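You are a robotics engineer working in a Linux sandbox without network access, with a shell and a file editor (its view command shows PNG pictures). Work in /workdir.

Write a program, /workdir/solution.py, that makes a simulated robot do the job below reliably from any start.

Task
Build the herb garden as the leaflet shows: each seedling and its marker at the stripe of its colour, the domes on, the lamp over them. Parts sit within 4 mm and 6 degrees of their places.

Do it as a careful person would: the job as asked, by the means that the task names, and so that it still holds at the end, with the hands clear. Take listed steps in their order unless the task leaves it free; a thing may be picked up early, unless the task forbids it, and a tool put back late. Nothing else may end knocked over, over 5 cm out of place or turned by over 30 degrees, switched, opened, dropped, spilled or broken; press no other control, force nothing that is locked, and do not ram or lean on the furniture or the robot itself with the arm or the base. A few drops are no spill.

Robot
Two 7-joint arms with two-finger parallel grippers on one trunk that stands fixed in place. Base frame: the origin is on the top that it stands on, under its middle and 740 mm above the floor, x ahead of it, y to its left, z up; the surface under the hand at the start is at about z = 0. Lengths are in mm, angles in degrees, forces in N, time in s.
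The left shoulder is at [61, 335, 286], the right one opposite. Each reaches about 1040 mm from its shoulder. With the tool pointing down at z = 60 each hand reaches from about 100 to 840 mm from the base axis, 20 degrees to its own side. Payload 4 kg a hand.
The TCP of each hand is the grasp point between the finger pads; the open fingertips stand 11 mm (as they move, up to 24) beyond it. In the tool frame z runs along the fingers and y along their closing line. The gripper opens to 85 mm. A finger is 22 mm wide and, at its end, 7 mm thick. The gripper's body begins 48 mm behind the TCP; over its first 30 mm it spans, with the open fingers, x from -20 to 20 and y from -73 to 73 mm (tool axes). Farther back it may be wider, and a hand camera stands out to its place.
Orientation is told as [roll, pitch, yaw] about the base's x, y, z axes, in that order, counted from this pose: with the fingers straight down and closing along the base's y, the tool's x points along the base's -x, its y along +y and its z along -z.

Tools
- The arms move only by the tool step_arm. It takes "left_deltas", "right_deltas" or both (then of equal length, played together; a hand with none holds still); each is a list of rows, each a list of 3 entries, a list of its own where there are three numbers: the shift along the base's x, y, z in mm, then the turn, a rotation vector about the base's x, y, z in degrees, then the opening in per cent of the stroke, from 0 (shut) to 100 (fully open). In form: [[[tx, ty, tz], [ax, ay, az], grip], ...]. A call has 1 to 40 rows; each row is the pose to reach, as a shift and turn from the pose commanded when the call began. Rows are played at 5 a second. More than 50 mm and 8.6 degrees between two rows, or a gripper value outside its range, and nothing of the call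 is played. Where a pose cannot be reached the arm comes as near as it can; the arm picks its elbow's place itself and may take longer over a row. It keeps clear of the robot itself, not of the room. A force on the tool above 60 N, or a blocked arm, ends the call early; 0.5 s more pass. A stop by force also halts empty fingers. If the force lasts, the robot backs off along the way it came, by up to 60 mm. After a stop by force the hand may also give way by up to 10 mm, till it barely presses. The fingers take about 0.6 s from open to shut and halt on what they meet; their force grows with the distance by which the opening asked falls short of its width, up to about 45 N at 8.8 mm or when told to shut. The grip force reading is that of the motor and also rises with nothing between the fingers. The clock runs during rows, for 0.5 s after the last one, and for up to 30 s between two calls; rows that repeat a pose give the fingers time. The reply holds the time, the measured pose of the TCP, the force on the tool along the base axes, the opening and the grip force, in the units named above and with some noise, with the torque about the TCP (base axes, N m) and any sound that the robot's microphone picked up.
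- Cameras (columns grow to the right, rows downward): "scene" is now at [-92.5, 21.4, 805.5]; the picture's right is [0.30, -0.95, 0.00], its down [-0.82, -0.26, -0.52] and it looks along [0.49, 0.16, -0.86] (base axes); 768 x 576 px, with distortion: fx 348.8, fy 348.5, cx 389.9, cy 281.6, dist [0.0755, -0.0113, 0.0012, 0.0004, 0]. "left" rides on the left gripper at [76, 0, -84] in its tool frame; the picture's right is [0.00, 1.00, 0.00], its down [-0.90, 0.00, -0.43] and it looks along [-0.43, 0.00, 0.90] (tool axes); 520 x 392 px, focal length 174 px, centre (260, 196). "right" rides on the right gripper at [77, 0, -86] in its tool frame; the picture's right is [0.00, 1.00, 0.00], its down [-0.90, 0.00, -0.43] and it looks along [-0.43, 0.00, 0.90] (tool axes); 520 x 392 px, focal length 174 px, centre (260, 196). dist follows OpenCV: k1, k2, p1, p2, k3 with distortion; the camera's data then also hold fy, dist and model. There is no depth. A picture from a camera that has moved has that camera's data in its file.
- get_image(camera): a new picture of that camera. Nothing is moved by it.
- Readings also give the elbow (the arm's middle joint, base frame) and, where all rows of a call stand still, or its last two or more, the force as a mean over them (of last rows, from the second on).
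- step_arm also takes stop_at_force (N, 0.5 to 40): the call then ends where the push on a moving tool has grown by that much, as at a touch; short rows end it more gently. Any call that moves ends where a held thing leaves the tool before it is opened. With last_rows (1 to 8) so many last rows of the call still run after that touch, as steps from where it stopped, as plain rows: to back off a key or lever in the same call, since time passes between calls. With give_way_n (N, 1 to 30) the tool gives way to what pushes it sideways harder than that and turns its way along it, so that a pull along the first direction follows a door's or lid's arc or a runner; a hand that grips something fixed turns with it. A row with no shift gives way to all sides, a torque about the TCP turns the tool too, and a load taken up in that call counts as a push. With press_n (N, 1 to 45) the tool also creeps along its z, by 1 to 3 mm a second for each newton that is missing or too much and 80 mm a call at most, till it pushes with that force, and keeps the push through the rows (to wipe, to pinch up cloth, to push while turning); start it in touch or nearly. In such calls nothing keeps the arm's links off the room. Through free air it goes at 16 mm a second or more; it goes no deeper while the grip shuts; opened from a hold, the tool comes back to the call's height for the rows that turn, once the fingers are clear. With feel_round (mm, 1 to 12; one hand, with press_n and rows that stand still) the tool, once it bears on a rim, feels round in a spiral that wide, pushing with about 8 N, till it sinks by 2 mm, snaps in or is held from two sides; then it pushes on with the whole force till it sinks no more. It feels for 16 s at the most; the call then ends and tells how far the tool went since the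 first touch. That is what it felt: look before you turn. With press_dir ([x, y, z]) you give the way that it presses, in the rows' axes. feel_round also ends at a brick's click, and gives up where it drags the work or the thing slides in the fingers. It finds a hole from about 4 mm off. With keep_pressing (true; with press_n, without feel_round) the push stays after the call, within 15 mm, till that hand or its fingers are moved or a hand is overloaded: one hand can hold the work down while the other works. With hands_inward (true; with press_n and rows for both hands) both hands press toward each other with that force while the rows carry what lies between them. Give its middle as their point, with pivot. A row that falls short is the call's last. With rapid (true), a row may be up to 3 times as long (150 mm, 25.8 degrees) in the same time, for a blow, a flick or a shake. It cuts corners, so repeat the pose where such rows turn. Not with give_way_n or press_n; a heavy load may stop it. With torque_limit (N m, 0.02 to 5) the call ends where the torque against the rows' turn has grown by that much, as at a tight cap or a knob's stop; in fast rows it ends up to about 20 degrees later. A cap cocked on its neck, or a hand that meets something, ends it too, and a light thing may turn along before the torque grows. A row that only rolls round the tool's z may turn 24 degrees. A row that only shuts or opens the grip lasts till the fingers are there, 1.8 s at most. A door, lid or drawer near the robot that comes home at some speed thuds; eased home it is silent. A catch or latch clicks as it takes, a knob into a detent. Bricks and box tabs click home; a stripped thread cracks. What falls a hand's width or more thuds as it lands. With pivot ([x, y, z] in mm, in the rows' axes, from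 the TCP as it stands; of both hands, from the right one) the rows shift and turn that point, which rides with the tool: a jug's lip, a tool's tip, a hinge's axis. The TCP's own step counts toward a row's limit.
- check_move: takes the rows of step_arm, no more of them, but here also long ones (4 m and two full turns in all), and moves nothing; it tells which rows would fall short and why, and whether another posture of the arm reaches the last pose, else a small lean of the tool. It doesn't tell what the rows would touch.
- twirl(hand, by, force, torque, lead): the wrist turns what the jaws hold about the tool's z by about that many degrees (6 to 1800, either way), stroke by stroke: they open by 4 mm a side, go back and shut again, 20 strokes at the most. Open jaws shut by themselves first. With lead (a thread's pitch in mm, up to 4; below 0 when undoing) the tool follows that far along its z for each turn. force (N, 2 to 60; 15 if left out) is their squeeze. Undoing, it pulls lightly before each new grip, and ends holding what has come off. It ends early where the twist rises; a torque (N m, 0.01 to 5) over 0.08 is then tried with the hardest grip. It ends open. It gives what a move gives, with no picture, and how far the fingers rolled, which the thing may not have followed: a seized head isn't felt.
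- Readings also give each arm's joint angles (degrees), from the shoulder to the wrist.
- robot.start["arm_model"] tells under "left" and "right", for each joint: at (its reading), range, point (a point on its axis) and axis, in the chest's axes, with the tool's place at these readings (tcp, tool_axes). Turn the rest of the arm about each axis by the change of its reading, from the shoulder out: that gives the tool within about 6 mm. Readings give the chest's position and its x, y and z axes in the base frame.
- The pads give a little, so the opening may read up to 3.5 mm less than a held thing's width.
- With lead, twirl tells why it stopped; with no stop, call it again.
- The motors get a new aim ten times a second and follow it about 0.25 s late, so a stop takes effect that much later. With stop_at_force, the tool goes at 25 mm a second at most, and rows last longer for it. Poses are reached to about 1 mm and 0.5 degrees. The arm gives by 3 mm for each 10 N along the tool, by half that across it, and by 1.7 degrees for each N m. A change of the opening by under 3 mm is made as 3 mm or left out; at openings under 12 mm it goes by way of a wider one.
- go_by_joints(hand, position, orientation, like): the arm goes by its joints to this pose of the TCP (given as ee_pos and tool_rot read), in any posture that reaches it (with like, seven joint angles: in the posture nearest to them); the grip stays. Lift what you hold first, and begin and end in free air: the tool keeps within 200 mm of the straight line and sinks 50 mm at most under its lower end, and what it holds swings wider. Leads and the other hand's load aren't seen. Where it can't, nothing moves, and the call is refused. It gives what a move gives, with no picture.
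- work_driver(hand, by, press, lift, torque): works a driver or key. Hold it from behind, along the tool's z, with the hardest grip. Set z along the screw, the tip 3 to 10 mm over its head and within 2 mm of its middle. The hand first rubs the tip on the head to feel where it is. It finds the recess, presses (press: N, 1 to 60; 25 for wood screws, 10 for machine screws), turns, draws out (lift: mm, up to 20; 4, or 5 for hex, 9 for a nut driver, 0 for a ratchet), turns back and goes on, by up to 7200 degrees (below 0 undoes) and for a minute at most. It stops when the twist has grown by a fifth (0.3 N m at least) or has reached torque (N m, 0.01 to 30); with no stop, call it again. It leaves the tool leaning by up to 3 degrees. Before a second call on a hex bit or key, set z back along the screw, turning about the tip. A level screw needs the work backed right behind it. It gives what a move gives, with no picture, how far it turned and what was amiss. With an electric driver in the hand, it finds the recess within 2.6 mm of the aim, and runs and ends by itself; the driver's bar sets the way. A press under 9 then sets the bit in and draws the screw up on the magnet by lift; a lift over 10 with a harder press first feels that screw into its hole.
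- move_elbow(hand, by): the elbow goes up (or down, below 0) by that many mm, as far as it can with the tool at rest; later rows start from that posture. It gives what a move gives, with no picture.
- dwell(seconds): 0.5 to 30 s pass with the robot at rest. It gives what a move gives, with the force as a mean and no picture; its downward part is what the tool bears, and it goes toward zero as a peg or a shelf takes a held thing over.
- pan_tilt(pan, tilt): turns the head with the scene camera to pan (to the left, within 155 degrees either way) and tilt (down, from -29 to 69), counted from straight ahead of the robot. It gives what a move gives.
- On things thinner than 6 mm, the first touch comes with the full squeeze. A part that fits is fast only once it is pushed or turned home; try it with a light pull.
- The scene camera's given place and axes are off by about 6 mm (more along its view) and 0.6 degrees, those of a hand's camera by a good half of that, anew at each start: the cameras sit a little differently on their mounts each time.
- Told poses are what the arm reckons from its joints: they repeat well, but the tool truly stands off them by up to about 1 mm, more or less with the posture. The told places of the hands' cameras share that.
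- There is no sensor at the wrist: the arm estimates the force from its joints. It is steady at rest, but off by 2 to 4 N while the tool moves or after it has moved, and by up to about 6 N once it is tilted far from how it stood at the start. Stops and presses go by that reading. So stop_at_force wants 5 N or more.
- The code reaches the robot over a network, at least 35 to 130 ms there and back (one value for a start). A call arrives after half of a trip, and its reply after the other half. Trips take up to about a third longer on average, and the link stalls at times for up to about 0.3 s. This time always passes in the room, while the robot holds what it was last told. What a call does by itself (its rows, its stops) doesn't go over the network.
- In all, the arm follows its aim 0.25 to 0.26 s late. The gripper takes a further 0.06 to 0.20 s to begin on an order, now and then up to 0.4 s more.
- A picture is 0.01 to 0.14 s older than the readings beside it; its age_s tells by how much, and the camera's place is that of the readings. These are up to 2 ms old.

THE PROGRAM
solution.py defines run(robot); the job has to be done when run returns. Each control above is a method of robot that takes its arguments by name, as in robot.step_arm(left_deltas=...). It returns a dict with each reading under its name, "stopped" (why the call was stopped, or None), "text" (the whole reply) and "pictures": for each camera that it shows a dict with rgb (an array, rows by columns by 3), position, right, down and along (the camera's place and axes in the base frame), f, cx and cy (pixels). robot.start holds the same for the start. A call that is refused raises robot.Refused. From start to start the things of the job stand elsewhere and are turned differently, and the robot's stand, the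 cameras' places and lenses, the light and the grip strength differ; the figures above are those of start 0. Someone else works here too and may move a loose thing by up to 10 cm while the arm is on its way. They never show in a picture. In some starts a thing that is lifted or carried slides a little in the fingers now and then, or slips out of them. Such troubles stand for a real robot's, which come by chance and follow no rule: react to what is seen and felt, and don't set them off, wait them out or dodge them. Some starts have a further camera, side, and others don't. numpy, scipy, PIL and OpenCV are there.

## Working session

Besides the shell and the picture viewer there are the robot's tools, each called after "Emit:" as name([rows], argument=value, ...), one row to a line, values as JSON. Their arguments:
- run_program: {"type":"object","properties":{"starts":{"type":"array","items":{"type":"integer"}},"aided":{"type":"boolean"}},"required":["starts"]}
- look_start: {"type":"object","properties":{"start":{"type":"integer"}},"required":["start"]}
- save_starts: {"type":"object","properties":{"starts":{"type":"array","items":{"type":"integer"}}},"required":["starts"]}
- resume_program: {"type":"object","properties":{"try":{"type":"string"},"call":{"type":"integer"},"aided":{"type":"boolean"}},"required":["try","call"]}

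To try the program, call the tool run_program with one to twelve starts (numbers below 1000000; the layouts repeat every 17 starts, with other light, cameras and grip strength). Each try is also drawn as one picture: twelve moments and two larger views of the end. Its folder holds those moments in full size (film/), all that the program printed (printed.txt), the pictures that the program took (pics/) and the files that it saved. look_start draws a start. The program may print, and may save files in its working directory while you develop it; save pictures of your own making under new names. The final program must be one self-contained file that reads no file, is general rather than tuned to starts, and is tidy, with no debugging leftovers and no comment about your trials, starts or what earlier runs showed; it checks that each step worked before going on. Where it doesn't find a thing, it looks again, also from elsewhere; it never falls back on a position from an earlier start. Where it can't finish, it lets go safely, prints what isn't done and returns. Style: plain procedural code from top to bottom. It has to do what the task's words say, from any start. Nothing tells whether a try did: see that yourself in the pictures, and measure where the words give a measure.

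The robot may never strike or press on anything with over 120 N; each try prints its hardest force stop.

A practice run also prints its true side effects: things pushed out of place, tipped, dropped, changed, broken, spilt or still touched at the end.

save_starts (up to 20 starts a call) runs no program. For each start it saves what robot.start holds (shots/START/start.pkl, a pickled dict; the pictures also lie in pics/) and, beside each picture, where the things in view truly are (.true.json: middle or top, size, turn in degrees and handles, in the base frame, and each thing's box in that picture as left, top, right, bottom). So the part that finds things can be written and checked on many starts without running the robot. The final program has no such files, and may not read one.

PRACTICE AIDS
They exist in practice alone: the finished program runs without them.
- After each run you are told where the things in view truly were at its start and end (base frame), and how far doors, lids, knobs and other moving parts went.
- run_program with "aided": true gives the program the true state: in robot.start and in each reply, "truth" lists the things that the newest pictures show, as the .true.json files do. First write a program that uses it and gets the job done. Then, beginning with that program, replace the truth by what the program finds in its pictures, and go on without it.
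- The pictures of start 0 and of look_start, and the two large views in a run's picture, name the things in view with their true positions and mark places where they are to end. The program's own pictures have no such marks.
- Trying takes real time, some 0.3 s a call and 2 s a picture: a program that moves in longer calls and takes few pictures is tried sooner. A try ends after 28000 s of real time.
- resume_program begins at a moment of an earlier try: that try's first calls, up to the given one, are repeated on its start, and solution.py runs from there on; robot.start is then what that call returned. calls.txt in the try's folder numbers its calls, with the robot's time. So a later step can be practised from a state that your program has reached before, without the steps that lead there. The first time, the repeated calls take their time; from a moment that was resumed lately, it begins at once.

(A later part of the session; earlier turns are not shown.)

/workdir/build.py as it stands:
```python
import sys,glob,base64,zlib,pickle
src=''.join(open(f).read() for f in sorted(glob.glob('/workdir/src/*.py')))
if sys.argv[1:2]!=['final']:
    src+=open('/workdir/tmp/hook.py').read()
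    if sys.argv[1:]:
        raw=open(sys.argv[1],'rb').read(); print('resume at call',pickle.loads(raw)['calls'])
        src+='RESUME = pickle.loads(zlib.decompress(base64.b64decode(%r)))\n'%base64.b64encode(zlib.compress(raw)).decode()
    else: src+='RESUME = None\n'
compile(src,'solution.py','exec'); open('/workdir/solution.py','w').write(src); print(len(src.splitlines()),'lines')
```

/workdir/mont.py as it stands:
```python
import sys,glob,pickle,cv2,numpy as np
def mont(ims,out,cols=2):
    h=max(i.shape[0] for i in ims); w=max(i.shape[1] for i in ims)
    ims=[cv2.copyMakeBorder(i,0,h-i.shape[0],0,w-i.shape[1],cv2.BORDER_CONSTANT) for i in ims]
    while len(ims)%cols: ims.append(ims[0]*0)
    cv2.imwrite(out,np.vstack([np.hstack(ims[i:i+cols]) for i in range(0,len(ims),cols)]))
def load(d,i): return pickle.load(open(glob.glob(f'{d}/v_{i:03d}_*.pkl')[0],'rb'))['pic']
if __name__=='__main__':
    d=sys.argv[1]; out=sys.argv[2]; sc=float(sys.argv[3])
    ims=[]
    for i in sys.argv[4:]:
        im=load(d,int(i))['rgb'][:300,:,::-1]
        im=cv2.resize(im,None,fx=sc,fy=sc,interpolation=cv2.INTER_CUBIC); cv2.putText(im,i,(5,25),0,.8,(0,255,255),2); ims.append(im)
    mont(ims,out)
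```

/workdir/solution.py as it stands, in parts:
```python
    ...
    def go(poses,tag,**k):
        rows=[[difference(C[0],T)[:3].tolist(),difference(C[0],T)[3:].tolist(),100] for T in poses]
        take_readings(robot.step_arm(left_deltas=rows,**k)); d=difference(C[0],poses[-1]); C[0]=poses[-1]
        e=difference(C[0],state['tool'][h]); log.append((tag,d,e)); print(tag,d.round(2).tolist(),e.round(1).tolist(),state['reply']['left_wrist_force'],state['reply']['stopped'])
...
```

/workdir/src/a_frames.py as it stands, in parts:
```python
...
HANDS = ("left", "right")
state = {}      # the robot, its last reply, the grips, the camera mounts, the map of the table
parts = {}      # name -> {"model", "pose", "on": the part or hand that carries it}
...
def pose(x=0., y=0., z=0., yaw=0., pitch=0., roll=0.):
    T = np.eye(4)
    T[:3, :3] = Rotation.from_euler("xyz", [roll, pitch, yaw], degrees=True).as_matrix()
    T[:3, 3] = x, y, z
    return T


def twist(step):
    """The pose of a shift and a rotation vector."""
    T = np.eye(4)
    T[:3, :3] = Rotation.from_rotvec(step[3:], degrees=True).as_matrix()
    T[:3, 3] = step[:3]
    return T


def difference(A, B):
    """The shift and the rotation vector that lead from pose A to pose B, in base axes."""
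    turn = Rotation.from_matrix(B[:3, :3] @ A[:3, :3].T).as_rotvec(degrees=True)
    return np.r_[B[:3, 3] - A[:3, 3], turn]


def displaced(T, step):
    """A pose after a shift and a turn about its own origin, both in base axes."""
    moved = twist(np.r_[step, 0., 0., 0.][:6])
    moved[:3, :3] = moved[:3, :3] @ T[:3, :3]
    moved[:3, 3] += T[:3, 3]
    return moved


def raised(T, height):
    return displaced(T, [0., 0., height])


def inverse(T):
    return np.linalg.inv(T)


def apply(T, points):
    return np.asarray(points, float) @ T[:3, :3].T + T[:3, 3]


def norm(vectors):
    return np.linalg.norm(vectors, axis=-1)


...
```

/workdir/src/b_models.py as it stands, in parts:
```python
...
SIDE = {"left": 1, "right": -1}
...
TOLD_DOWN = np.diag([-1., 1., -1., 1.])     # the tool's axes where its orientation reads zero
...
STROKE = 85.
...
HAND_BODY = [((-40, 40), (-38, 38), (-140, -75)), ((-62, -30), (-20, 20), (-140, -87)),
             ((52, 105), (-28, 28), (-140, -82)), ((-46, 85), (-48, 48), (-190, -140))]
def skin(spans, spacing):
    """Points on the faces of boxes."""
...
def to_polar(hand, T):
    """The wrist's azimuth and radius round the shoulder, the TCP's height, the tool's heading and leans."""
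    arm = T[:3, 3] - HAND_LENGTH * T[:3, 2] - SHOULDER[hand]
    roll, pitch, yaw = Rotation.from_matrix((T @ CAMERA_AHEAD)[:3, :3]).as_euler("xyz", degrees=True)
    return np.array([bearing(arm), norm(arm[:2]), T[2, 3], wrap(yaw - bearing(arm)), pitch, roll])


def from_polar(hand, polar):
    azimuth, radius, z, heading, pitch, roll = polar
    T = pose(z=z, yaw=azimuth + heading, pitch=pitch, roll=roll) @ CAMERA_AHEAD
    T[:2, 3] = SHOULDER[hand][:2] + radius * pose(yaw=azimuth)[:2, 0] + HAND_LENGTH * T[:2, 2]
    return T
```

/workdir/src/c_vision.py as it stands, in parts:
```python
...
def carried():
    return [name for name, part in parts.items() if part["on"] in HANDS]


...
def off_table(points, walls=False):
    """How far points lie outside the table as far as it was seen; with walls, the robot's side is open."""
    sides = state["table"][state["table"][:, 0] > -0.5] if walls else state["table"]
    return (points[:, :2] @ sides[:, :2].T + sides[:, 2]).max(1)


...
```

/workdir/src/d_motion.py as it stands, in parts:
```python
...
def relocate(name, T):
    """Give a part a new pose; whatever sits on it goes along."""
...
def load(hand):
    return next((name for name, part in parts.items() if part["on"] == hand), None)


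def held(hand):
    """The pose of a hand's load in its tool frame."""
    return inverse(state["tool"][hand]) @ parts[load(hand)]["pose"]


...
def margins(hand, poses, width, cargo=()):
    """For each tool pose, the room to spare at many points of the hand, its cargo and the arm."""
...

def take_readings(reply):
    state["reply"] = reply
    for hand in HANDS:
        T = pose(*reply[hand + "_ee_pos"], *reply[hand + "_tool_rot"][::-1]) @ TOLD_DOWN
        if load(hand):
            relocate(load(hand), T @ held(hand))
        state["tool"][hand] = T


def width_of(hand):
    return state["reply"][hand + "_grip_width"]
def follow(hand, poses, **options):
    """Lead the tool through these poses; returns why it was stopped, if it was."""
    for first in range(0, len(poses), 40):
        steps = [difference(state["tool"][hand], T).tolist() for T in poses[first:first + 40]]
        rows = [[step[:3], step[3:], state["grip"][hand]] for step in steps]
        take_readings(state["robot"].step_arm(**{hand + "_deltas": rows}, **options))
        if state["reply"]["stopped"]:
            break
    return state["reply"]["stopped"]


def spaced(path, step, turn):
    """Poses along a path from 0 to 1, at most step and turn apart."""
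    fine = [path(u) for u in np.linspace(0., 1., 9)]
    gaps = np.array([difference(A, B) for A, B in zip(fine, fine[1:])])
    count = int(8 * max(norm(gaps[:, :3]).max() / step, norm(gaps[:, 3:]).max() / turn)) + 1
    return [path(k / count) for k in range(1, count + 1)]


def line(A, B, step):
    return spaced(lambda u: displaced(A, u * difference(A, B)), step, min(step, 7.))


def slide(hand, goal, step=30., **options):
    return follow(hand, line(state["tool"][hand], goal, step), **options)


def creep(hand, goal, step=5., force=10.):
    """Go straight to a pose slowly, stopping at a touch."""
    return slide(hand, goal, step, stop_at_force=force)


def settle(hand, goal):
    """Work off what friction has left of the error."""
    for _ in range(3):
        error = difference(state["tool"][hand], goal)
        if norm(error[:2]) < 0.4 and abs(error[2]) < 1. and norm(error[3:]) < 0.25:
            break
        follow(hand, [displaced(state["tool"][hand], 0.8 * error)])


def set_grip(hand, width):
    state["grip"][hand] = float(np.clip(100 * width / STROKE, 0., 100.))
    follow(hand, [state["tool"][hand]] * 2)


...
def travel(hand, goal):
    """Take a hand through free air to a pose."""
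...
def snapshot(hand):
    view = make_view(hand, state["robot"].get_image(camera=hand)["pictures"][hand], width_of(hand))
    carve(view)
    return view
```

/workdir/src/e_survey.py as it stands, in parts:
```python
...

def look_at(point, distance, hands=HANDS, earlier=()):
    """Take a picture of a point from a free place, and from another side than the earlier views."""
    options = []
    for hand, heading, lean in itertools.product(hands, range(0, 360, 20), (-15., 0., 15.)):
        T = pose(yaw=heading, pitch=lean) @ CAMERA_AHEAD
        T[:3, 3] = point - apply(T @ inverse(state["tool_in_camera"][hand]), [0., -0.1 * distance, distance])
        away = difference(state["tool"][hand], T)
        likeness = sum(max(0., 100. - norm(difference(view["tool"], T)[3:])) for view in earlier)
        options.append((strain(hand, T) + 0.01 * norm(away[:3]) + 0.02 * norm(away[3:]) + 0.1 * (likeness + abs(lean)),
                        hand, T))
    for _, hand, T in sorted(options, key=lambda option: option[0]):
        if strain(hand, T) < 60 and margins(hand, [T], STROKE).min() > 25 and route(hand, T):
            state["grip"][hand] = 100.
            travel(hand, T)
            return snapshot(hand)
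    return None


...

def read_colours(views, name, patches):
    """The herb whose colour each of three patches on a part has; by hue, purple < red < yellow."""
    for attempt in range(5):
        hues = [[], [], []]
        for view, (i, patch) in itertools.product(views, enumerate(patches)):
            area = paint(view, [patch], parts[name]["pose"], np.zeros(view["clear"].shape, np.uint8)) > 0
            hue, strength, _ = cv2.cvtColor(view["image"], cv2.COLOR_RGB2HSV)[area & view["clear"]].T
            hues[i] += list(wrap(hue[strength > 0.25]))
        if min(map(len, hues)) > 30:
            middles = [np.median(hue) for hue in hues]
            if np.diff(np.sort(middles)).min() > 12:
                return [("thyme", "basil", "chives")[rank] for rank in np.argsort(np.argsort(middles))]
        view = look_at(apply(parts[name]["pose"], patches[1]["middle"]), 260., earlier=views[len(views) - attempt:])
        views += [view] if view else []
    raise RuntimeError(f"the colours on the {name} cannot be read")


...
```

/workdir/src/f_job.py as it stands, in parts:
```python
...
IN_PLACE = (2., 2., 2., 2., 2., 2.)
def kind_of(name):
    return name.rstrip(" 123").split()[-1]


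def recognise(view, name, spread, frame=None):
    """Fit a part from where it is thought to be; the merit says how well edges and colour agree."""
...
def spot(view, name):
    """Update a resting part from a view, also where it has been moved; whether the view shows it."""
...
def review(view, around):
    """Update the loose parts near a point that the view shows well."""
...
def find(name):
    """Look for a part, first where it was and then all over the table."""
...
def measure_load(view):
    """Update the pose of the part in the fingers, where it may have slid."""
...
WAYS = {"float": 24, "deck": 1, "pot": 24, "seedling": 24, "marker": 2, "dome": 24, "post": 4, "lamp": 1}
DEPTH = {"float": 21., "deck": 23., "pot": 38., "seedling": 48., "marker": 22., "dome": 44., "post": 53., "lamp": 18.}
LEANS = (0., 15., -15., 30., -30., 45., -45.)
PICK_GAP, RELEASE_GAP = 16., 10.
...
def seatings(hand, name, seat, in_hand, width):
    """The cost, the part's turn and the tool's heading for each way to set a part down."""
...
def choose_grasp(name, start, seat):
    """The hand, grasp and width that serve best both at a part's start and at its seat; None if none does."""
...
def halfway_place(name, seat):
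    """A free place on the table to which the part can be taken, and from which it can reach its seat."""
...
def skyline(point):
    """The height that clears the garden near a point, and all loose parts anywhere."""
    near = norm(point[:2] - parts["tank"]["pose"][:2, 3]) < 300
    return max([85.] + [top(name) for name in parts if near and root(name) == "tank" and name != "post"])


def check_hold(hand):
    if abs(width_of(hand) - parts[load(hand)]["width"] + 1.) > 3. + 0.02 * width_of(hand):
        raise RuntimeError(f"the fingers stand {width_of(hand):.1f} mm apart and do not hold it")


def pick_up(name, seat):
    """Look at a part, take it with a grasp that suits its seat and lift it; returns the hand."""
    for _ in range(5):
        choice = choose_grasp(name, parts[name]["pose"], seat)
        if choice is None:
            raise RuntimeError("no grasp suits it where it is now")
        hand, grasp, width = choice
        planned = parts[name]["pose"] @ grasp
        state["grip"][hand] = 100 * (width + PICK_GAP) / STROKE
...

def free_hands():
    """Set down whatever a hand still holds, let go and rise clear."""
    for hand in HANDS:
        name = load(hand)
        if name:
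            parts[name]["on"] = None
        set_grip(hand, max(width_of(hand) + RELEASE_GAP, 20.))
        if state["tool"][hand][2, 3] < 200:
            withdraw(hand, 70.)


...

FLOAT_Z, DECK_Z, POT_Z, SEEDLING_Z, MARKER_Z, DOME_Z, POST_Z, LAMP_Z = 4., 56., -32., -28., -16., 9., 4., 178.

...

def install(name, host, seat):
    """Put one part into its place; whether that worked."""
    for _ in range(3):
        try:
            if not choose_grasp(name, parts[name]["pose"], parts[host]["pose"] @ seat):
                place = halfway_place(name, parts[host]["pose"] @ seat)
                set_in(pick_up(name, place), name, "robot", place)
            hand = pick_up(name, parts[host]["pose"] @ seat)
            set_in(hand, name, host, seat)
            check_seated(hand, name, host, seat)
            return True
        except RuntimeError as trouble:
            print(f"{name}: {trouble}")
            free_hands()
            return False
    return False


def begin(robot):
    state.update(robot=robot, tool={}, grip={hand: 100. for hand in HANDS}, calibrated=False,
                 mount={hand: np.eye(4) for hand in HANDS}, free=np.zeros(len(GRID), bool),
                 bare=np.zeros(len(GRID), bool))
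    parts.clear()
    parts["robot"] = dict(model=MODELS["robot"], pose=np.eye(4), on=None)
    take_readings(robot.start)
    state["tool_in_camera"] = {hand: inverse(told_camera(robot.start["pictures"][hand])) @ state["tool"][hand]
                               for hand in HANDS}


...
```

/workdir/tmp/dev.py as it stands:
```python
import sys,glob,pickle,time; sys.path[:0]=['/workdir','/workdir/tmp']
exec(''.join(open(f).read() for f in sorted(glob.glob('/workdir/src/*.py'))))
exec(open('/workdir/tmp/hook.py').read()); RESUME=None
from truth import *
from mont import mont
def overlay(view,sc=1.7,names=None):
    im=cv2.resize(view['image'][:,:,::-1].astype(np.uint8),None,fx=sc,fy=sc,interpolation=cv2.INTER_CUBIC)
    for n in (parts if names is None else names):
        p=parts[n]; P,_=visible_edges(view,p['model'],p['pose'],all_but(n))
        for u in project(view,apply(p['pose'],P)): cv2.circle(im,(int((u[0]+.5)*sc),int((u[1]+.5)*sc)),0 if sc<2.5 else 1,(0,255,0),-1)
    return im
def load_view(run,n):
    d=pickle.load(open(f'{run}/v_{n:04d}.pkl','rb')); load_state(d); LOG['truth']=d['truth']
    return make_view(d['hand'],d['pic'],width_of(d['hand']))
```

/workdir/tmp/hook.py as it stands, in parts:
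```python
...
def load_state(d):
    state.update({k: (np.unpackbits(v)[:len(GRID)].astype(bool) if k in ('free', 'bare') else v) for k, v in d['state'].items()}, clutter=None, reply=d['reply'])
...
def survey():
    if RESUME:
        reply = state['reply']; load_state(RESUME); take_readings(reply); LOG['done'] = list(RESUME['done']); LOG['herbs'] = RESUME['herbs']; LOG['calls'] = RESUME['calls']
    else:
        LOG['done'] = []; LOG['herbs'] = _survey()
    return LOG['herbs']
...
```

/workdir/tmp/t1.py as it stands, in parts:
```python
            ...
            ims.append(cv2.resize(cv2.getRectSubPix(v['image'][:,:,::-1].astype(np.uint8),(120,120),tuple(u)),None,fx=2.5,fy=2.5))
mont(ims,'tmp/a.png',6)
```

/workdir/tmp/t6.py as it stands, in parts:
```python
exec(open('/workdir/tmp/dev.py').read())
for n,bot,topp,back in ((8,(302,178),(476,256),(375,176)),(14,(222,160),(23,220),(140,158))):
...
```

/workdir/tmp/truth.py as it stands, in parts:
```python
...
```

```bash
cd /workdir && python3 - <<'EOF'
import re
def sub(f,a,b,n=1):
    s=open(f).read(); assert s.count(a)>=1,(f,a); open(f,'w').write(s.replace(a,b) if n==0 else s.replace(a,b,n))
D='src/d_motion.py'
sub(D,'''def take_readings(reply):
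    state["reply"] = reply
    for hand in HANDS:
        T = pose(*reply[hand + "_ee_pos"], *reply[hand + "_tool_rot"][::-1]) @ TOLD_DOWN
        if load(hand):
            relocate(load(hand), T @ held(hand))
        state["tool"][hand] = T
''','''def take_readings(reply):
    """Note where the tools are. The aim, from which rows count, is drawn toward the measured pose."""
    state["reply"] = reply
    for hand in HANDS:
        T = pose(*reply[hand + "_ee_pos"], *reply[hand + "_tool_rot"][::-1]) @ TOLD_DOWN
        if load(hand):
            relocate(load(hand), T @ held(hand))
        error = difference(state["aim"].get(hand, T), T)
        state["tool"][hand], state["aim"][hand] = T, displaced(T, -0.7 * error * (norm(error) < 2.))
''')
sub(D,'''        steps = [difference(state["tool"][hand], T).tolist() for T in poses[first:first + 40]]
        rows = [[step[:3], step[3:], state["grip"][hand]] for step in steps]
''','''        steps = [difference(state["aim"][hand], T).tolist() for T in poses[first:first + 40]]
        rows = [[step[:3], step[3:], state["grip"][hand]] for step in steps]
        state["aim"][hand] = poses[first + len(rows) - 1]
''')
s=open(D).read(); a=s.index('def settle('); b=s.index('def set_grip('); open(D,'w').write(s[:a]+s[b:])
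sub(D,'follow(hand, [state["tool"][hand]] * 2)','follow(hand, [state["aim"][hand]] * 2)')
sub(D,'return follow(hand, line(state["tool"][hand], goal, step), **options)','return follow(hand, line(state["aim"][hand], goal, step), **options)')
E='src/e_survey.py'
s=open(E).read(); a=s.index('    for hand in HANDS:\n        for azimuth, radius, heading in'); b=s.index('def read_colours(')
open(E,'w').write(s[:a]+'''    for hand, (azimuth, radius, heading) in itertools.product(HANDS, LOOKOUTS):
        start = to_polar(hand, state["tool"][hand])
        for shorter in (0., 40., 80., 120.):
            goal = np.array([SIDE[hand] * azimuth, radius - shorter, 340., SIDE[hand] * heading, 0., 0.])
            poses = spaced(lambda u: from_polar(hand, start + u * (goal - start)), 44., 8.)
            if radius < 410 and azimuth <= 0 or off_table(apply(poses[-1], skin(HAND_BODY, 200)), walls=True).max() < -70:
                follow(hand, poses)
                views.append(snapshot(hand))
                break
    return views


'''+s[b:])
sub(E,'''def look_at(''','''LOOKOUTS = ((-40., 400., 0.), (-32., 590., 40.), (-8., 560., 100.), (25., 500., 10.), (0., 330., 0.))


def look_at(''')
F='src/f_job.py'
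sub(F,'FLOAT_Z, DECK_Z, POT_Z, SEEDLING_Z, MARKER_Z, DOME_Z, POST_Z, LAMP_Z = 4., 56.,','FLOAT_Z, DECK_Z, POT_Z, SEEDLING_Z, MARKER_Z, DOME_Z, POST_Z, LAMP_Z = 8., 52.,')
sub(F,'"float": 21., "deck": 23.','"float": 17., "deck": 30.')
sub(F,'state.update(robot=robot, tool={}, grip=','state.update(robot=robot, tool={}, aim={}, grip=')
s=open(F).read(); a=s.index('def pick_up('); b=s.index('def free_hands(')
s=s[:a]+'''def pick_up(name, hand, grasp, width):
    """Look at a part from above, take it with this grasp and lift it."""
    planned = parts[name]["pose"] @ grasp
    state["grip"][hand] = 100 * (width + PICK_GAP) / STROKE
    travel(hand, raised(planned, max(45., skyline(planned[:3, 3]) + 40 - planned[2, 3])))
    view = snapshot(hand)
    review(view, planned[:3, 3])
    if not spot(view, name):
        find(name)
        raise RuntimeError("it had to be looked for")
    goal = parts[name]["pose"] @ grasp
    if norm(difference(planned, goal)) > 12 or margins(hand, [goal], width + PICK_GAP).min() < -0.7:
        raise RuntimeError("it is not where it was first seen")
    slide(hand, raised(goal, state["tool"][hand][2, 3] - goal[2, 3]))
    if creep(hand, raised(goal, 4.)):
        raise RuntimeError("the fingers met something on the way down")
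    if not spot(snapshot(hand), name) or norm(difference(goal, parts[name]["pose"] @ grasp)[:3]) > 6:
        raise RuntimeError("it is not between the fingers")
    slide(hand, parts[name]["pose"] @ grasp, 3.)
    set_grip(hand, 0.)
    off = difference(np.eye(4), inverse(state["tool"][hand]) @ parts[name]["pose"] @ grasp)
    squared = state["tool"][hand] @ twist(off * [1, 0, 1, 0, 1, 0]) @ inverse(grasp)
    parts[name].update(on=hand, pose=squared, width=width)
    check_hold(hand)
    withdraw(hand, 60.)
    check_hold(hand)


def take_aim(hand, host):
    """Measure in one picture the part in the fingers and the part that is to take it."""
    check_hold(hand)
    view = snapshot(hand)
    measure_load(view)
    if host != "robot" and not spot(view, host):
        raise RuntimeError(f"the {host} is not where it was")


def set_in(hand, name, host, seat):
    """Carry the part over its seat, lower it home and let go."""
    depth, width = DEPTH[kind_of(name)] if host != "robot" else 0., parts[name]["width"]
    for _ in range(4):
        heading = to_polar(hand, state["tool"][hand])[3]
        options = seatings(hand, name, parts[host]["pose"] @ seat, held(hand), width)
        cost, turn, _ = min(options, key=lambda option: option[0] + 0.015 * abs(option[2] - heading))
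        if cost >= 100:
            raise RuntimeError("its place cannot be reached with this hold")
        planned = parts[host]["pose"] @ seat @ pose(yaw=turn)
        hover = max(depth + 25, skyline(planned[:3, 3]) + 18 - planned[2, 3])
        travel(hand, raised(planned, hover) @ inverse(held(hand)))
        take_aim(hand, host)
        if norm(difference(planned, parts[host]["pose"] @ seat @ pose(yaw=turn))) < 12:
            break
    seat = seat @ pose(yaw=turn)
    slide(hand, over_seat(hand, host, seat, hover - 10))
    if creep(hand, over_seat(hand, host, seat, depth + 6)):
        raise RuntimeError("it met something above its place")
    lower_home(hand, host, seat, depth + 3)
    set_grip(hand, width + RELEASE_GAP)
    parts[name].update(on=host if host != "robot" else None, pose=parts[host]["pose"] @ seat)
    withdraw(hand, 55.)


def over_seat(hand, host, seat, height):
    """The tool's pose at which its load is this high above a seat."""
    return raised(parts[host]["pose"] @ seat, height) @ inverse(held(hand))


def lower_home(hand, host, seat, height):
    """Lower the load to a touch. Where that comes too high, lift it, measure anew and try a little aside."""
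    for attempt in range(20):
        take_aim(hand, host)
        reach, angle = np.sqrt(max(attempt - 1, 0)), 2.4 * attempt
        tried = seat @ pose(0.5 * reach * np.cos(angle), 0.5 * reach * np.sin(angle), 0., 0.1 * reach * np.sin(1.7 * angle))
        slide(hand, over_seat(hand, host, tried, height), 3.)
        creep(hand, over_seat(hand, host, tried, -8.), 2.5, 7.)
        height = parts[load(hand)]["pose"][2, 3] - (parts[host]["pose"] @ seat)[2, 3]
        print("   depth", attempt, difference(parts[host]["pose"] @ seat, parts[load(hand)]["pose"]).round(1))
        if height < 5:
            return
        height += 3
        slide(hand, raised(state["aim"][hand], 4.), 3.)
    raise RuntimeError("it does not go into its place")


def withdraw(hand, height):
    """Go straight up, gently at first."""
    here = state["aim"][hand]
    follow(hand, line(here, raised(here, 12.), 5.) + line(raised(here, 12.), raised(here, height), 18.))


def check_seated(hand, name, host, seat):
    """Measure in a new picture how the part sits."""
    view = snapshot(hand)
    spot(view, host)
    found = recognise(view, name, IN_PLACE)
    print("   seated", name, round(found["support"], 2), difference(parts[name]["pose"], found["pose"]).round(1))


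'''+s[b:]
a=s.index('def install('); b=s.index('def begin(')
s=s[:a]+'''def install(name, host, seat):
    """Put one part into its place; whether that worked."""
    for _ in range(4):
        try:
            choice = choose_grasp(name, parts[name]["pose"], parts[host]["pose"] @ seat)
            if choice:
                pick_up(name, *choice)
                set_in(choice[0], name, host, seat)
                check_seated(choice[0], name, host, seat)
                return True
            place = halfway_place(name, parts[host]["pose"] @ seat)
            choice = choose_grasp(name, parts[name]["pose"], place)
            pick_up(name, *choice)
            set_in(choice[0], name, "robot", place)
        except RuntimeError as trouble:
            print(f"{name}: {trouble}")
            if carried():
                return False
            free_hands()
    return False


'''+s[b:]
open(F,'w').write(s)
sub('tmp/hook.py',"reply = state['reply']; load_state(RESUME); take_readings(reply)","reply = state['reply']; load_state(RESUME); state.setdefault('aim', {}); take_readings(reply)")
EOF
python3 build.py
```

```text
1493 lines
```

Emit:
run_program(starts=[21], aided=true)

```text
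start 21: the program ran to its end; ended at 421 s after 278 calls; force stops 0; side effects: hg basil marker is still touched; picture: runs/011_start21/film.png
truly, at the start (base frame, mm): herb garden tank middle [327.0, -23.0, 31.0], turned -90.0 degrees; water level float middle [159.0, 59.0, 37.0], turned -168.0 degrees; planting deck middle [301.0, 350.0, 11.0], turned 109.0 degrees; wick pot middle [184.0, -118.0, 26.0], turned -97.0 degrees; basil seedling middle [371.0, -363.0, 40.0], turned 142.0 degrees; basil marker middle [511.0, 150.0, 33.0], turned -88.0 degrees; seedling dome middle [490.0, -263.0, 30.0], turned -100.0 degrees; wick pot middle [270.0, -287.0, 26.0], turned -116.0 degrees; thyme seedling middle [287.0, -550.0, 40.0], turned 92.0 degrees; thyme marker middle [507.0, 254.0, 33.0], turned -88.0 degrees; seedling dome middle [651.0, -350.0, 30.0], turned 3.0 degrees; wick pot middle [306.0, -461.0, 26.0], turned 48.0 degrees; chives seedling middle [389.0, -211.0, 40.0], turned 180.0 degrees; chives marker middle [509.0, 202.0, 33.0], turned -88.0 degrees; seedling dome middle [594.0, -457.0, 30.0], turned -10.0 degrees; lamp post middle [505.0, 304.0, 101.0], turned -88.0 degrees
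truly, at the end (base frame, mm): herb garden tank middle [327.0, -23.0, 31.0], turned -90.0 degrees; water level float middle [351.0, -142.0, 45.0], turned 150.0 degrees; planting deck middle [315.0, -24.0, 68.0], turned -89.0 degrees; wick pot middle [328.0, -24.0, 52.0], turned -75.0 degrees; basil seedling middle [324.0, 56.0, 70.0], turned -158.0 degrees; basil marker middle [275.0, 56.0, 86.0], turned -91.0 degrees; seedling dome middle [490.0, -263.0, 30.0], turned -100.0 degrees; wick pot middle [327.0, 56.0, 52.0], turned -93.0 degrees; thyme seedling middle [325.0, -24.0, 70.0], turned -177.0 degrees; seedling dome middle [651.0, -350.0, 30.0], turned 3.0 degrees; wick pot middle [329.0, -103.0, 52.0], turned 110.0 degrees; chives seedling middle [326.0, -104.0, 70.0], turned -153.0 degrees; chives marker middle [508.0, 202.0, 33.0], turned -88.0 degrees; seedling dome middle [594.0, -457.0, 30.0], turned -10.0 degrees; lamp post middle [505.0, 304.0, 101.0], turned -88.0 degrees; grow lamp head middle [493.0, -48.0, 13.0], turned -78.0 degrees
 d[-0.4, 0.4, -0.3, 0.0, 0.0, -0.1]
    rec basil marker sp6.0 m0.66 s0.93 n18 d[-0.8, 0.4, 11.2, -0.1, -0.0, -0.0]
    rec deck sp3.0 m0.80 s0.80 n209 d[0.4, -0.4, -0.4, 0.0, -0.1, -0.0]
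  #268 step l t411 n5 [270.8, 70.4, 105.8] [-4.3, 27.2, 89.3] F[-1.9, 5.3, 19.2] w4.0 q[-8, 30, -53, 144, -52, -6, 106] 
  #269 step l t412 n16 [270.4, 69.7, 104.2] [-3.9, 26.8, 89.5] F[-1.3, 1.9, 3.2] w4.0 q[-7, 30, -52, 144, -52, -5, 106] stopped in row 3 (left hand): the force on the tool changed by as much as was asked; the commanded pose now lies on the row's line, as far along as the tool got
   depth 17 [-0.5  2.  28.   0.   0.   0.1]
  #270 step l t413 n2 [271.4, 69.2, 107.9] [-4.0, 26.8, 89.6] F[0.1, 0.8, -1.6] w4.0 q[-6, 28, -51, 143, -53, -3, 106] 
  #271 picture left
    rec basil marker sp1.2 m0.82 s0.91 n17 d[-0.6, 1.1, -0.0, 0.3, -0.0, -0.1]
    rec basil marker sp6.0 m0.83 s0.86 n17 d[-0.6, 1.2, -0.0, 0.4, -0.0, -0.1]
    rec deck sp3.0 m0.83 s0.83 n208 d[-0.5, 0.6, 0.2, -0.0, -0.1, -0.0]
  #272 step l t415 n2 [269.0, 65.9, 107.0] [-3.9, 26.8, 89.1] F[-0.2, 0.1, 0.2] w4.0 q[-6, 28, -51, 143, -53, -4, 106] 
  #273 step l t416 n16 [268.7, 65.6, 104.1] [-3.9, 26.8, 89.1] F[0.6, 1.4, 1.5] w4.0 q[-6, 30, -52, 143, -52, -5, 105] stopped in row 3 (left hand): the force on the tool changed by as much as was asked; the commanded pose now lies on the row's line, as far along as the tool got
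   depth 18 [-1.6 -1.8 28.   0.3  0.  -0.2]
  #274 step l t417 n2 [269.3, 65.7, 107.8] [-4.0, 26.8, 89.0] F[-0.3, 0.9, -0.2] w4.0 q[-5, 28, -50, 143, -52, -3, 105] 
  #275 picture left
    rec basil marker sp1.2 m0.76 s0.76 n18 d[-0.6, 0.0, 0.4, -0.2, -0.0, -0.1]
    rec basil marker sp6.0 m0.00 s0.72 n11 d[-0.6, 0.1, 1.4, 0.0, -0.0, -0.1]
    rec deck sp3.0 m0.87 s0.87 n208 d[0.0, -0.3, 0.2, 0.0, -0.1, 0.0]
  #276 step l t418 n2 [273.3, 67.7, 106.6] [-3.9, 26.8, 89.6] F[-1.6, 0.1, 0.7] w4.0 q[-6, 28, -50, 143, -52, -4, 105] 
  #277 step l t419 n16 [272.3, 67.4, 104.5] [-3.8, 26.9, 89.5] F[0.0, -0.4, 1.6] w4.0 q[-6, 29, -51, 143, -52, -4, 105] stopped in row 4 (left hand): the force on the tool changed by as much as was asked; the commanded pose now lies on the row's line, as far along as the tool got
   depth 19 [ 1.9  0.3 28.8  0.   0.1  0. ]
  #278 step l t420 n2 [273.0, 67.8, 108.2] [-4.0, 26.8, 89.6] F[-0.3, -0.1, -0.2] w4.0 q[-6, 28, -50, 143, -52, -3, 105] 
basil marker: it does not go into its place
Not done: the basil marker and all steps after it.
== end t 420 wall 801
```

```bash
cd /workdir && grep -E "^==|depth|seated|grasp|mounts|^[a-z]" runs/011_start21/printed.txt | cut -c1-170 | head -70; awk '/== basil marker/{f=1} f' runs/011_start21/printed.txt | head -42 | cut -c1-190
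```

```text
    mounts [[2.0, 1.01, -1.58, -0.11, -0.04, 0.18], [-4.4, 1.49, 2.09, -0.07, 0.16, -0.1]] {'robot': ([0.0, 0.0], 0.0, 0), 'tank': ([315.0, -23.6], -89.9, 17), 'deck': ([
== float call 35 t 76 wall 132
    grasp float right [76.0, 402.0, 84.0, 132.0, -0.0, -0.0] at [0.0, 0.0, 84.0] 0.4s
   depth 0 [-0.3 -0.1  0.5  0.   0.   0.2]
   seated float 0.72 [-0.4  0.4 -0.4  0.1 -1.   0. ]
== deck call 53 t 109 wall 174
    grasp deck left [15.0, 352.0, 35.0, 3.0, 15.0, 0.0] at [40.0, -37.0, 34.0] 0.1s
   depth 0 [-0.5 -0.2  3.9  0.  -0.4  0.3]
   seated deck 0.92 [ 0.9 -1.   5.8 -0.1 -5.   0.3]
== pot 1 call 72 t 147 wall 242
    grasp pot 1 left [-71.0, 652.0, 64.0, -115.0, 0.0, -0.0] at [0.0, 0.0, 64.0] 0.4s
   depth 0 [ 0.3 -0.2  2.7  0.1 -0.2 -0.3]
   seated pot 1 0.96 [ 3.1 -0.7  2.   0.2 -4.2 -0. ]
== pot 2 call 91 t 175 wall 296
    grasp pot 2 left [-75.0, 466.0, 64.0, -126.0, -0.0, -0.0] at [0.0, 0.0, 64.0] 0.4s
   depth 0 [-0.  -0.2  0.5 -0.1 -0.4  0.2]
   seated pot 2 0.98 [ 1.5 -0.1  1.   0.2 -3.6  0. ]
== pot 3 call 111 t 206 wall 355
    grasp pot 3 right [-28.0, 278.0, 64.0, 86.0, -0.0, 0.0] at [0.0, 0.0, 64.0] 0.3s
   depth 0 [-0.4  0.7  2.3  0.1 -0.3  0.1]
   seated pot 3 0.96 [ 2.1  0.3  1.5 -0.3 -3.3  0. ]
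== basil seedling call 130 t 238 wall 415
    grasp basil seedling right [-6.0, 312.0, 72.0, 83.0, -0.0, 0.0] at [0.0, 0.0, 72.0] 0.2s
   depth 0 [ 0.1  0.1  3.4 -0.1 -0.1 -0.2]
   seated basil seedling 0.94 [-1.4 -0.3  1.6  0.3 -1.8  0. ]
== thyme seedling call 149 t 266 wall 479
    grasp thyme seedling right [-44.0, 317.0, 72.0, 75.0, 0.0, -0.0] at [0.0, 0.0, 72.0] 0.2s
   depth 0 [-0.2 -0.7  3.4 -0.3 -0.  -0. ]
   seated thyme seedling 1.0 [-1.5 -0.2  2.1  0.4 -1.7  0. ]
== chives seedling call 167 t 299 wall 540
    grasp chives seedling right [20.0, 349.0, 72.0, 74.0, -0.0, 0.0] at [0.0, 0.0, 72.0] 0.4s
   depth 0 [ 0.4  0.1  3.6  0.1 -0.2 -0.1]
   seated chives seedling 0.98 [-0.9  0.2  2.3  0.3 -2.   0. ]
== basil marker call 185 t 326 wall 585
    grasp basil marker left [-22.0, 485.0, 61.0, -66.0, 0.0, 0.0] at [0.0, 0.0, 53.0] 0.1s
   depth 0 [ 0.3  0.4 17.8  0.1 -0.1  0.2]
   depth 1 [-0.5  0.1 15.6 -0.1  0.1  0.1]
   depth 2 [-0.  -0.  15.4 -0.   0.1 -0.4]
   depth 3 [ 1.1 -0.5 17.  -0.1 -0.1  0.3]
   depth 4 [-0.7  0.8 15.9  0.  -0.  -0.2]
   depth 5 [-0.6 -0.4 16.2  0.   0.2  0.1]
   depth 6 [ 1.3 -0.5 17.3 -0.  -0.2 -0. ]
   depth 7 [-1.2  1.2 17.1 -0.   0.1 -0.1]
   depth 8 [ 0.6 -1.3 17.4 -0.  -0.2 -0.1]
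   depth 9 [ 0.6  1.9 16.4  0.4  0.3 -0. ]
   depth 10 [-1.6 -1.4 18.2 -0.1 -0.  -0.2]
   depth 11 [ 1.7 -0.5 19.1 -0.   0.   0.4]
   depth 12 [-0.7  1.7 17.6 -0.   0.1 -0.1]
   depth 13 [-0.6 -1.5 19.4  0.   0.1 -0.1]
   depth 14 [ 1.1  0.4 20.   0.1  0.2 -0. ]
   depth 15 [-0.9  0.3 19.9  0.1 -0.3 -0.1]
   depth 16 [ 0.4 -1.  20.6 -0.5  0.2 -0.1]
   depth 17 [-0.5  2.  28.   0.   0.   0.1]
   depth 18 [-1.6 -1.8 28.   0.3  0.  -0.2]
   depth 19 [ 1.9  0.3 28.8  0.   0.1  0. ]
basil marker: it does not go into its place
== end t 420 wall 801
== basil marker call 185 t 326 wall 585
    grasp basil marker left [-22.0, 485.0, 61.0, -66.0, 0.0, 0.0] at [0.0, 0.0, 53.0] 0.1s
  #186 step l t330 n15 [511.0, 150.0, 149.0] [0.2, -0.2, 92.3] F[0.3, -0.2, 1.2] w19.6 q[27, 33, 9, 92, -6, 56, 71] 
  #187 picture left
    rec basil marker sp3.0 m0.81 s0.97 n61 d[-0.3, -0.7, -0.1, -0.0, -0.0, 0.1]
  #188 step l t331 n1 [510.9, 148.7, 149.2] [0.1, -0.1, 92.3] F[-0.1, 0.6, 0.8] w19.6 q[27, 33, 9, 92, -6, 55, 71] 
  #189 step l t335 n17 [510.1, 148.7, 65.0] [-0.2, -0.1, 92.4] F[0.2, 1.0, 1.9] w19.6 q[27, 40, 8, 98, -8, 42, 72] 
  #190 picture left
    rec basil marker sp3.0 m0.80 s0.80 n86 d[-0.3, -0.5, 0.4, 0.0, -0.0, 0.2]
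  #191 step l t336 n2 [509.9, 148.7, 61.2] [-0.3, 0.0, 92.4] F[-0.6, -1.0, 1.3] w19.6 q[27, 41, 8, 98, -8, 42, 72] 
  #192 step l t338 n2 [510.0, 148.7, 61.2] [-0.3, 0.0, 92.4] F[-0.6, -1.0, 1.3] w4.0 q[27, 41, 8, 98, -8, 42, 72] 
  #193 step l t339 n6 [509.7, 148.1, 121.1] [-0.3, 0.0, 92.4] F[0.0, 0.6, 0.6] w4.0 q[28, 35, 10, 95, -7, 51, 72] 
  #194 step r t342 n11 [380.1, -330.2, 330.4] [-0.5, 0.0, -100.7] F[-0.6, 1.6, 2.0] w48.4 q[-2, 2, -1, 100, 0, 78, 80] 
  #195 step l t346 n14 [273.7, 56.3, 181.3] [-1.3, 0.0, 90.3] F[0.3, -0.4, 0.1] w4.0 q[55, 14, 3, 116, 0, 49, 37] 
  #196 picture left
    rec basil marker sp1.2 m0.65 s0.65 n27 d[-0.2, 0.3, -0.2, 0.3, 0.0, 0.0]
    rec basil marker sp6.0 m0.76 s0.89 n22 d[-0.2, 10.3, 0.2, 18.5, 0.1, 0.4]
    rec deck sp3.0 m0.81 s0.81 n218 d[-0.9, -0.4, 0.7, -0.0, -0.1, 0.1]
  #197 step l t348 n3 [271.7, 63.2, 170.6] [-1.2, 18.5, 90.1] F[-0.3, 0.6, 1.2] w4.0 q[34, 8, -6, 131, -26, 30, 71] 
  #198 step l t350 n11 [272.7, 63.2, 120.6] [-1.1, 18.5, 90.2] F[-0.8, 0.7, 0.8] w4.0 q[30, 17, -11, 135, -34, 18, 81] 
  #199 picture left
    rec basil marker sp1.2 m0.78 s0.86 n22 d[-0.6, -0.1, -0.1, 0.0, -0.0, -0.1]
    rec basil marker sp6.0 m0.84 s0.95 n19 d[-0.6, 3.5, 0.8, 8.5, 0.1, 0.1]
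    rec deck sp3.0 m0.76 s0.76 n204 d[0.1, 0.5, 1.0, 0.1, -0.2, -0.1]
  #200 step l t352 n3 [272.5, 67.8, 116.6] [-2.0, 26.7, 89.7] F[-1.1, 1.3, -0.7] w4.0 q[-1, 23, -41, 141, -56, 7, 110] 
  #201 step l t353 n14 [272.5, 67.9, 108.9] [-1.9, 26.6, 89.7] F[-1.2, -0.2, 1.9] w4.0 q[-3, 26, -44, 141, -56, 3, 111] stopped in row 6 (left hand): the force on the tool changed by as much
   depth 0 [ 0.3  0.4 17.8  0.1 -0.1  0.2]
  #202 step l t354 n2 [272.3, 67.0, 112.5] [-2.0, 26.7, 89.6] F[0.1, 1.6, -1.8] w4.0 q[-2, 25, -42, 141, -56, 5, 110] 
  #203 picture left
    rec basil marker sp1.2 m0.84 s0.95 n19 d[-0.4, 0.1, 0.0, 0.0, -0.0, -0.0]
    rec basil marker sp6.0 m0.76 s0.95 n19 d[-0.4, 0.1, 1.0, 0.1, -0.0, -0.0]
    rec deck sp3.0 m0.76 s0.76 n209 d[-0.2, 1.1, 1.6, 0.2, -0.2, -0.0]
  #204 step l t356 n1 [272.4, 68.3, 113.2] [-1.9, 26.6, 89.7] F[-0.6, 0.4, -0.6] w4.0 q[-2, 24, -42, 141, -56, 5, 110] 
  #205 step l t357 n12 [271.7, 68.9, 108.2] [-1.9, 26.6, 89.7] F[-1.0, 1.2, 1.2] w4.0 q[-4, 26, -44, 142, -56, 3, 111] stopped in row 5 (left hand): the force on the tool changed by as much 
   depth 1 [-0.5  0.1 15.6 -0.1  0.1  0.1]
  #206 step l t358 n2 [272.0, 69.2, 111.9] [-2.0, 26.6, 89.7] F[-0.2, 0.6, -1.2] w4.0 q[-3, 25, -43, 141, -56, 4, 110] 
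  #207 picture left
    rec basil marker sp1.2 m0.00 s0.92 n12 d[-0.7, 0.0, 0.0, -0.0, -0.0, -0.1]
    rec basil marker sp6.0 m0.79 s0.95 n19 d[-0.7, 0.0, 0.5, -0.0, -0.0, -0.1]
    rec deck sp3.0 m0.73 s0.73 n211 d[-0.2, 0.4, 0.4, -0.0, -0.1, 0.0]
  #208 step l t359 n1 [271.8, 69.0, 110.6] [-1.9, 26.6, 89.7] F[-0.6, 0.4, -1.0] w4.0 q[-3, 25, -44, 141, -56, 4, 110] 
  #209 step l t360 n11 [272.0, 69.1, 107.9] [-2.0, 26.6, 89.1] F[-0.1, 1.3, 0.5] w4.0 q[-3, 26, -44, 141, -56, 3, 111] stopped in row 3 (left hand): the force on the tool changed by as much 
```

```bash
cd /workdir && awk '/== deck/{f=1} /== pot 1/{f=0} f' runs/011_start21/printed.txt | cut -c1-170; cat > tmp/show.py <<'EOF'
exec(open('/workdir/tmp/dev.py').read())
# show.py run scale x0 y0 x1 y1 n n n ...  (n with suffix r = raw)
run=sys.argv[1]; sc=float(sys.argv[2]); x0,y0,x1,y1=[int(int(a)*sc) for a in sys.argv[3:7]]
ims=[]
for a in sys.argv[7:]:
    v=load_view(run,int(a.rstrip('r'))); im=overlay(v,sc,[] if a.endswith('r') else None)[y0:y1,x0:x1].copy()
    cv2.putText(im,a,(5,20),0,.7,(0,255,255),2); ims.append(im)
mont(ims,'tmp/a.png',max(1,min(len(ims),1700//(x1-x0))))
EOF
python3 tmp/show.py runs/011_start21 3 160 90 360 300 187r 190r 196r 196 199r 199
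```

```text
== deck call 53 t 109 wall 174
    grasp deck left [15.0, 352.0, 35.0, 3.0, 15.0, 0.0] at [40.0, -37.0, 34.0] 0.1s
  #54 step l t114 n21 [323.0, 398.8, 124.6] [-0.1, -15.3, -161.6] F[0.1, 0.8, 1.7] w22.4 q[2, 24, 22, 121, -10, 53, 9] 
  #55 picture left
    rec deck sp3.0 m0.92 s0.92 n465 d[-0.1, 0.3, -0.1, -0.0, -0.0, -0.0]
    rec deck sp3.0 m0.92 s0.92 n465 d[-0.0, 0.0, -0.0, -0.0, -0.0, 0.0]
  #56 step l t115 n1 [323.1, 398.8, 125.1] [-0.1, -15.1, -161.5] F[-0.5, 0.6, 1.9] w22.4 q[2, 23, 22, 121, -10, 53, 9] 
  #57 step l t119 n18 [323.7, 398.8, 38.8] [-0.1, -15.1, -161.6] F[-1.1, 0.3, 1.2] w22.4 q[-3, 36, 18, 125, -16, 38, 15] 
  #58 picture left
    rec deck sp3.0 m0.91 s0.93 n348 d[-0.0, -0.1, -0.2, -0.0, 0.1, -0.1]
  #59 step l t120 n2 [323.7, 398.7, 34.3] [-0.1, -15.1, -161.6] F[-0.8, 0.1, 1.8] w22.4 q[-3, 36, 17, 125, -17, 37, 15] 
  #60 step l t122 n2 [323.6, 398.6, 34.3] [-0.1, -15.1, -161.6] F[-0.9, 0.2, 1.4] w5.9 q[-3, 36, 17, 125, -17, 37, 15] 
  #61 step l t124 n6 [324.2, 398.7, 94.1] [-0.2, -15.0, -161.5] F[-1.5, 1.3, -2.0] w5.9 q[0, 27, 21, 122, -12, 47, 11] 
  #62 step r t128 n17 [379.6, -330.3, 330.2] [0.0, 0.1, -90.2] F[-0.4, 0.7, 2.0] w16.7 q[5, 2, 6, 101, 0, 78, 90] 
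  #63 step l t137 n39 [278.1, -63.6, 140.8] [0.1, -14.8, 0.3] F[-0.5, 1.2, -1.7] w5.9 q[54, 30, -23, 106, 36, 48, 81] 
  #64 picture left
    rec deck sp1.2 m0.94 s0.94 n369 d[-0.5, -0.2, -0.1, -0.3, 0.2, 0.1]
    rec deck sp6.0 m0.94 s0.94 n369 d[-0.5, -0.2, -0.1, -0.3, 0.2, 0.1]
    rec tank sp3.0 m0.62 s0.62 n90 d[-0.2, 0.8, -0.3, -0.0, 0.0, -0.2]
  #65 step l t138 n1 [279.0, -62.1, 130.2] [0.5, -15.2, -0.3] F[-0.8, 0.4, -1.1] w5.9 q[55, 31, -23, 107, 37, 47, 80] 
  #66 step l t139 n2 [279.1, -62.3, 122.0] [0.5, -15.2, -0.2] F[0.1, -0.3, -0.8] w5.9 q[55, 32, -22, 108, 38, 45, 79] 
  #67 picture left
    rec deck sp1.2 m0.94 s0.94 n368 d[0.2, 0.0, -0.5, -0.0, 0.0, -0.1]
    rec deck sp6.0 m0.94 s0.94 n368 d[0.2, 0.0, -0.5, -0.0, 0.0, -0.1]
    rec tank sp3.0 m0.79 s0.79 n94 d[-0.1, -0.8, -0.4, 0.0, -0.0, 0.4]
  #68 step l t140 n2 [279.5, -64.0, 118.1] [0.5, -15.2, -0.3] F[0.1, -0.7, 0.0] w5.9 q[55, 32, -22, 108, 38, 45, 78] 
  #69 step l t144 n17 [278.9, -64.0, 88.8] [0.5, -15.5, 0.3] F[-0.6, 1.0, 1.1] w5.9 q[57, 35, -19, 109, 42, 41, 74] stopped in row 15 (left hand): the force on the tool c
   depth 0 [-0.5 -0.2  3.9  0.  -0.4  0.3]
  #70 step l t145 n2 [279.1, -64.2, 88.8] [0.5, -15.0, 0.3] F[-0.1, 0.7, 0.6] w16.1 q[57, 35, -20, 109, 41, 41, 74] 
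  #71 step l t147 n6 [279.4, -63.6, 144.4] [0.4, -15.0, 0.3] F[1.0, 0.0, -0.2] w16.1 q[54, 30, -24, 106, 36, 49, 81] 
  #72 picture left
    rec tank sp3.0 m0.77 s0.82 n114 d[0.0, 0.4, 0.6, -0.0, -0.0, -0.2]
    rec deck sp2.0 m0.92 s0.92 n367 d[0.9, -1.0, 5.8, -0.1, -5.0, 0.3]
   seated deck 0.92 [ 0.9 -1.   5.8 -0.1 -5.   0.3]
```

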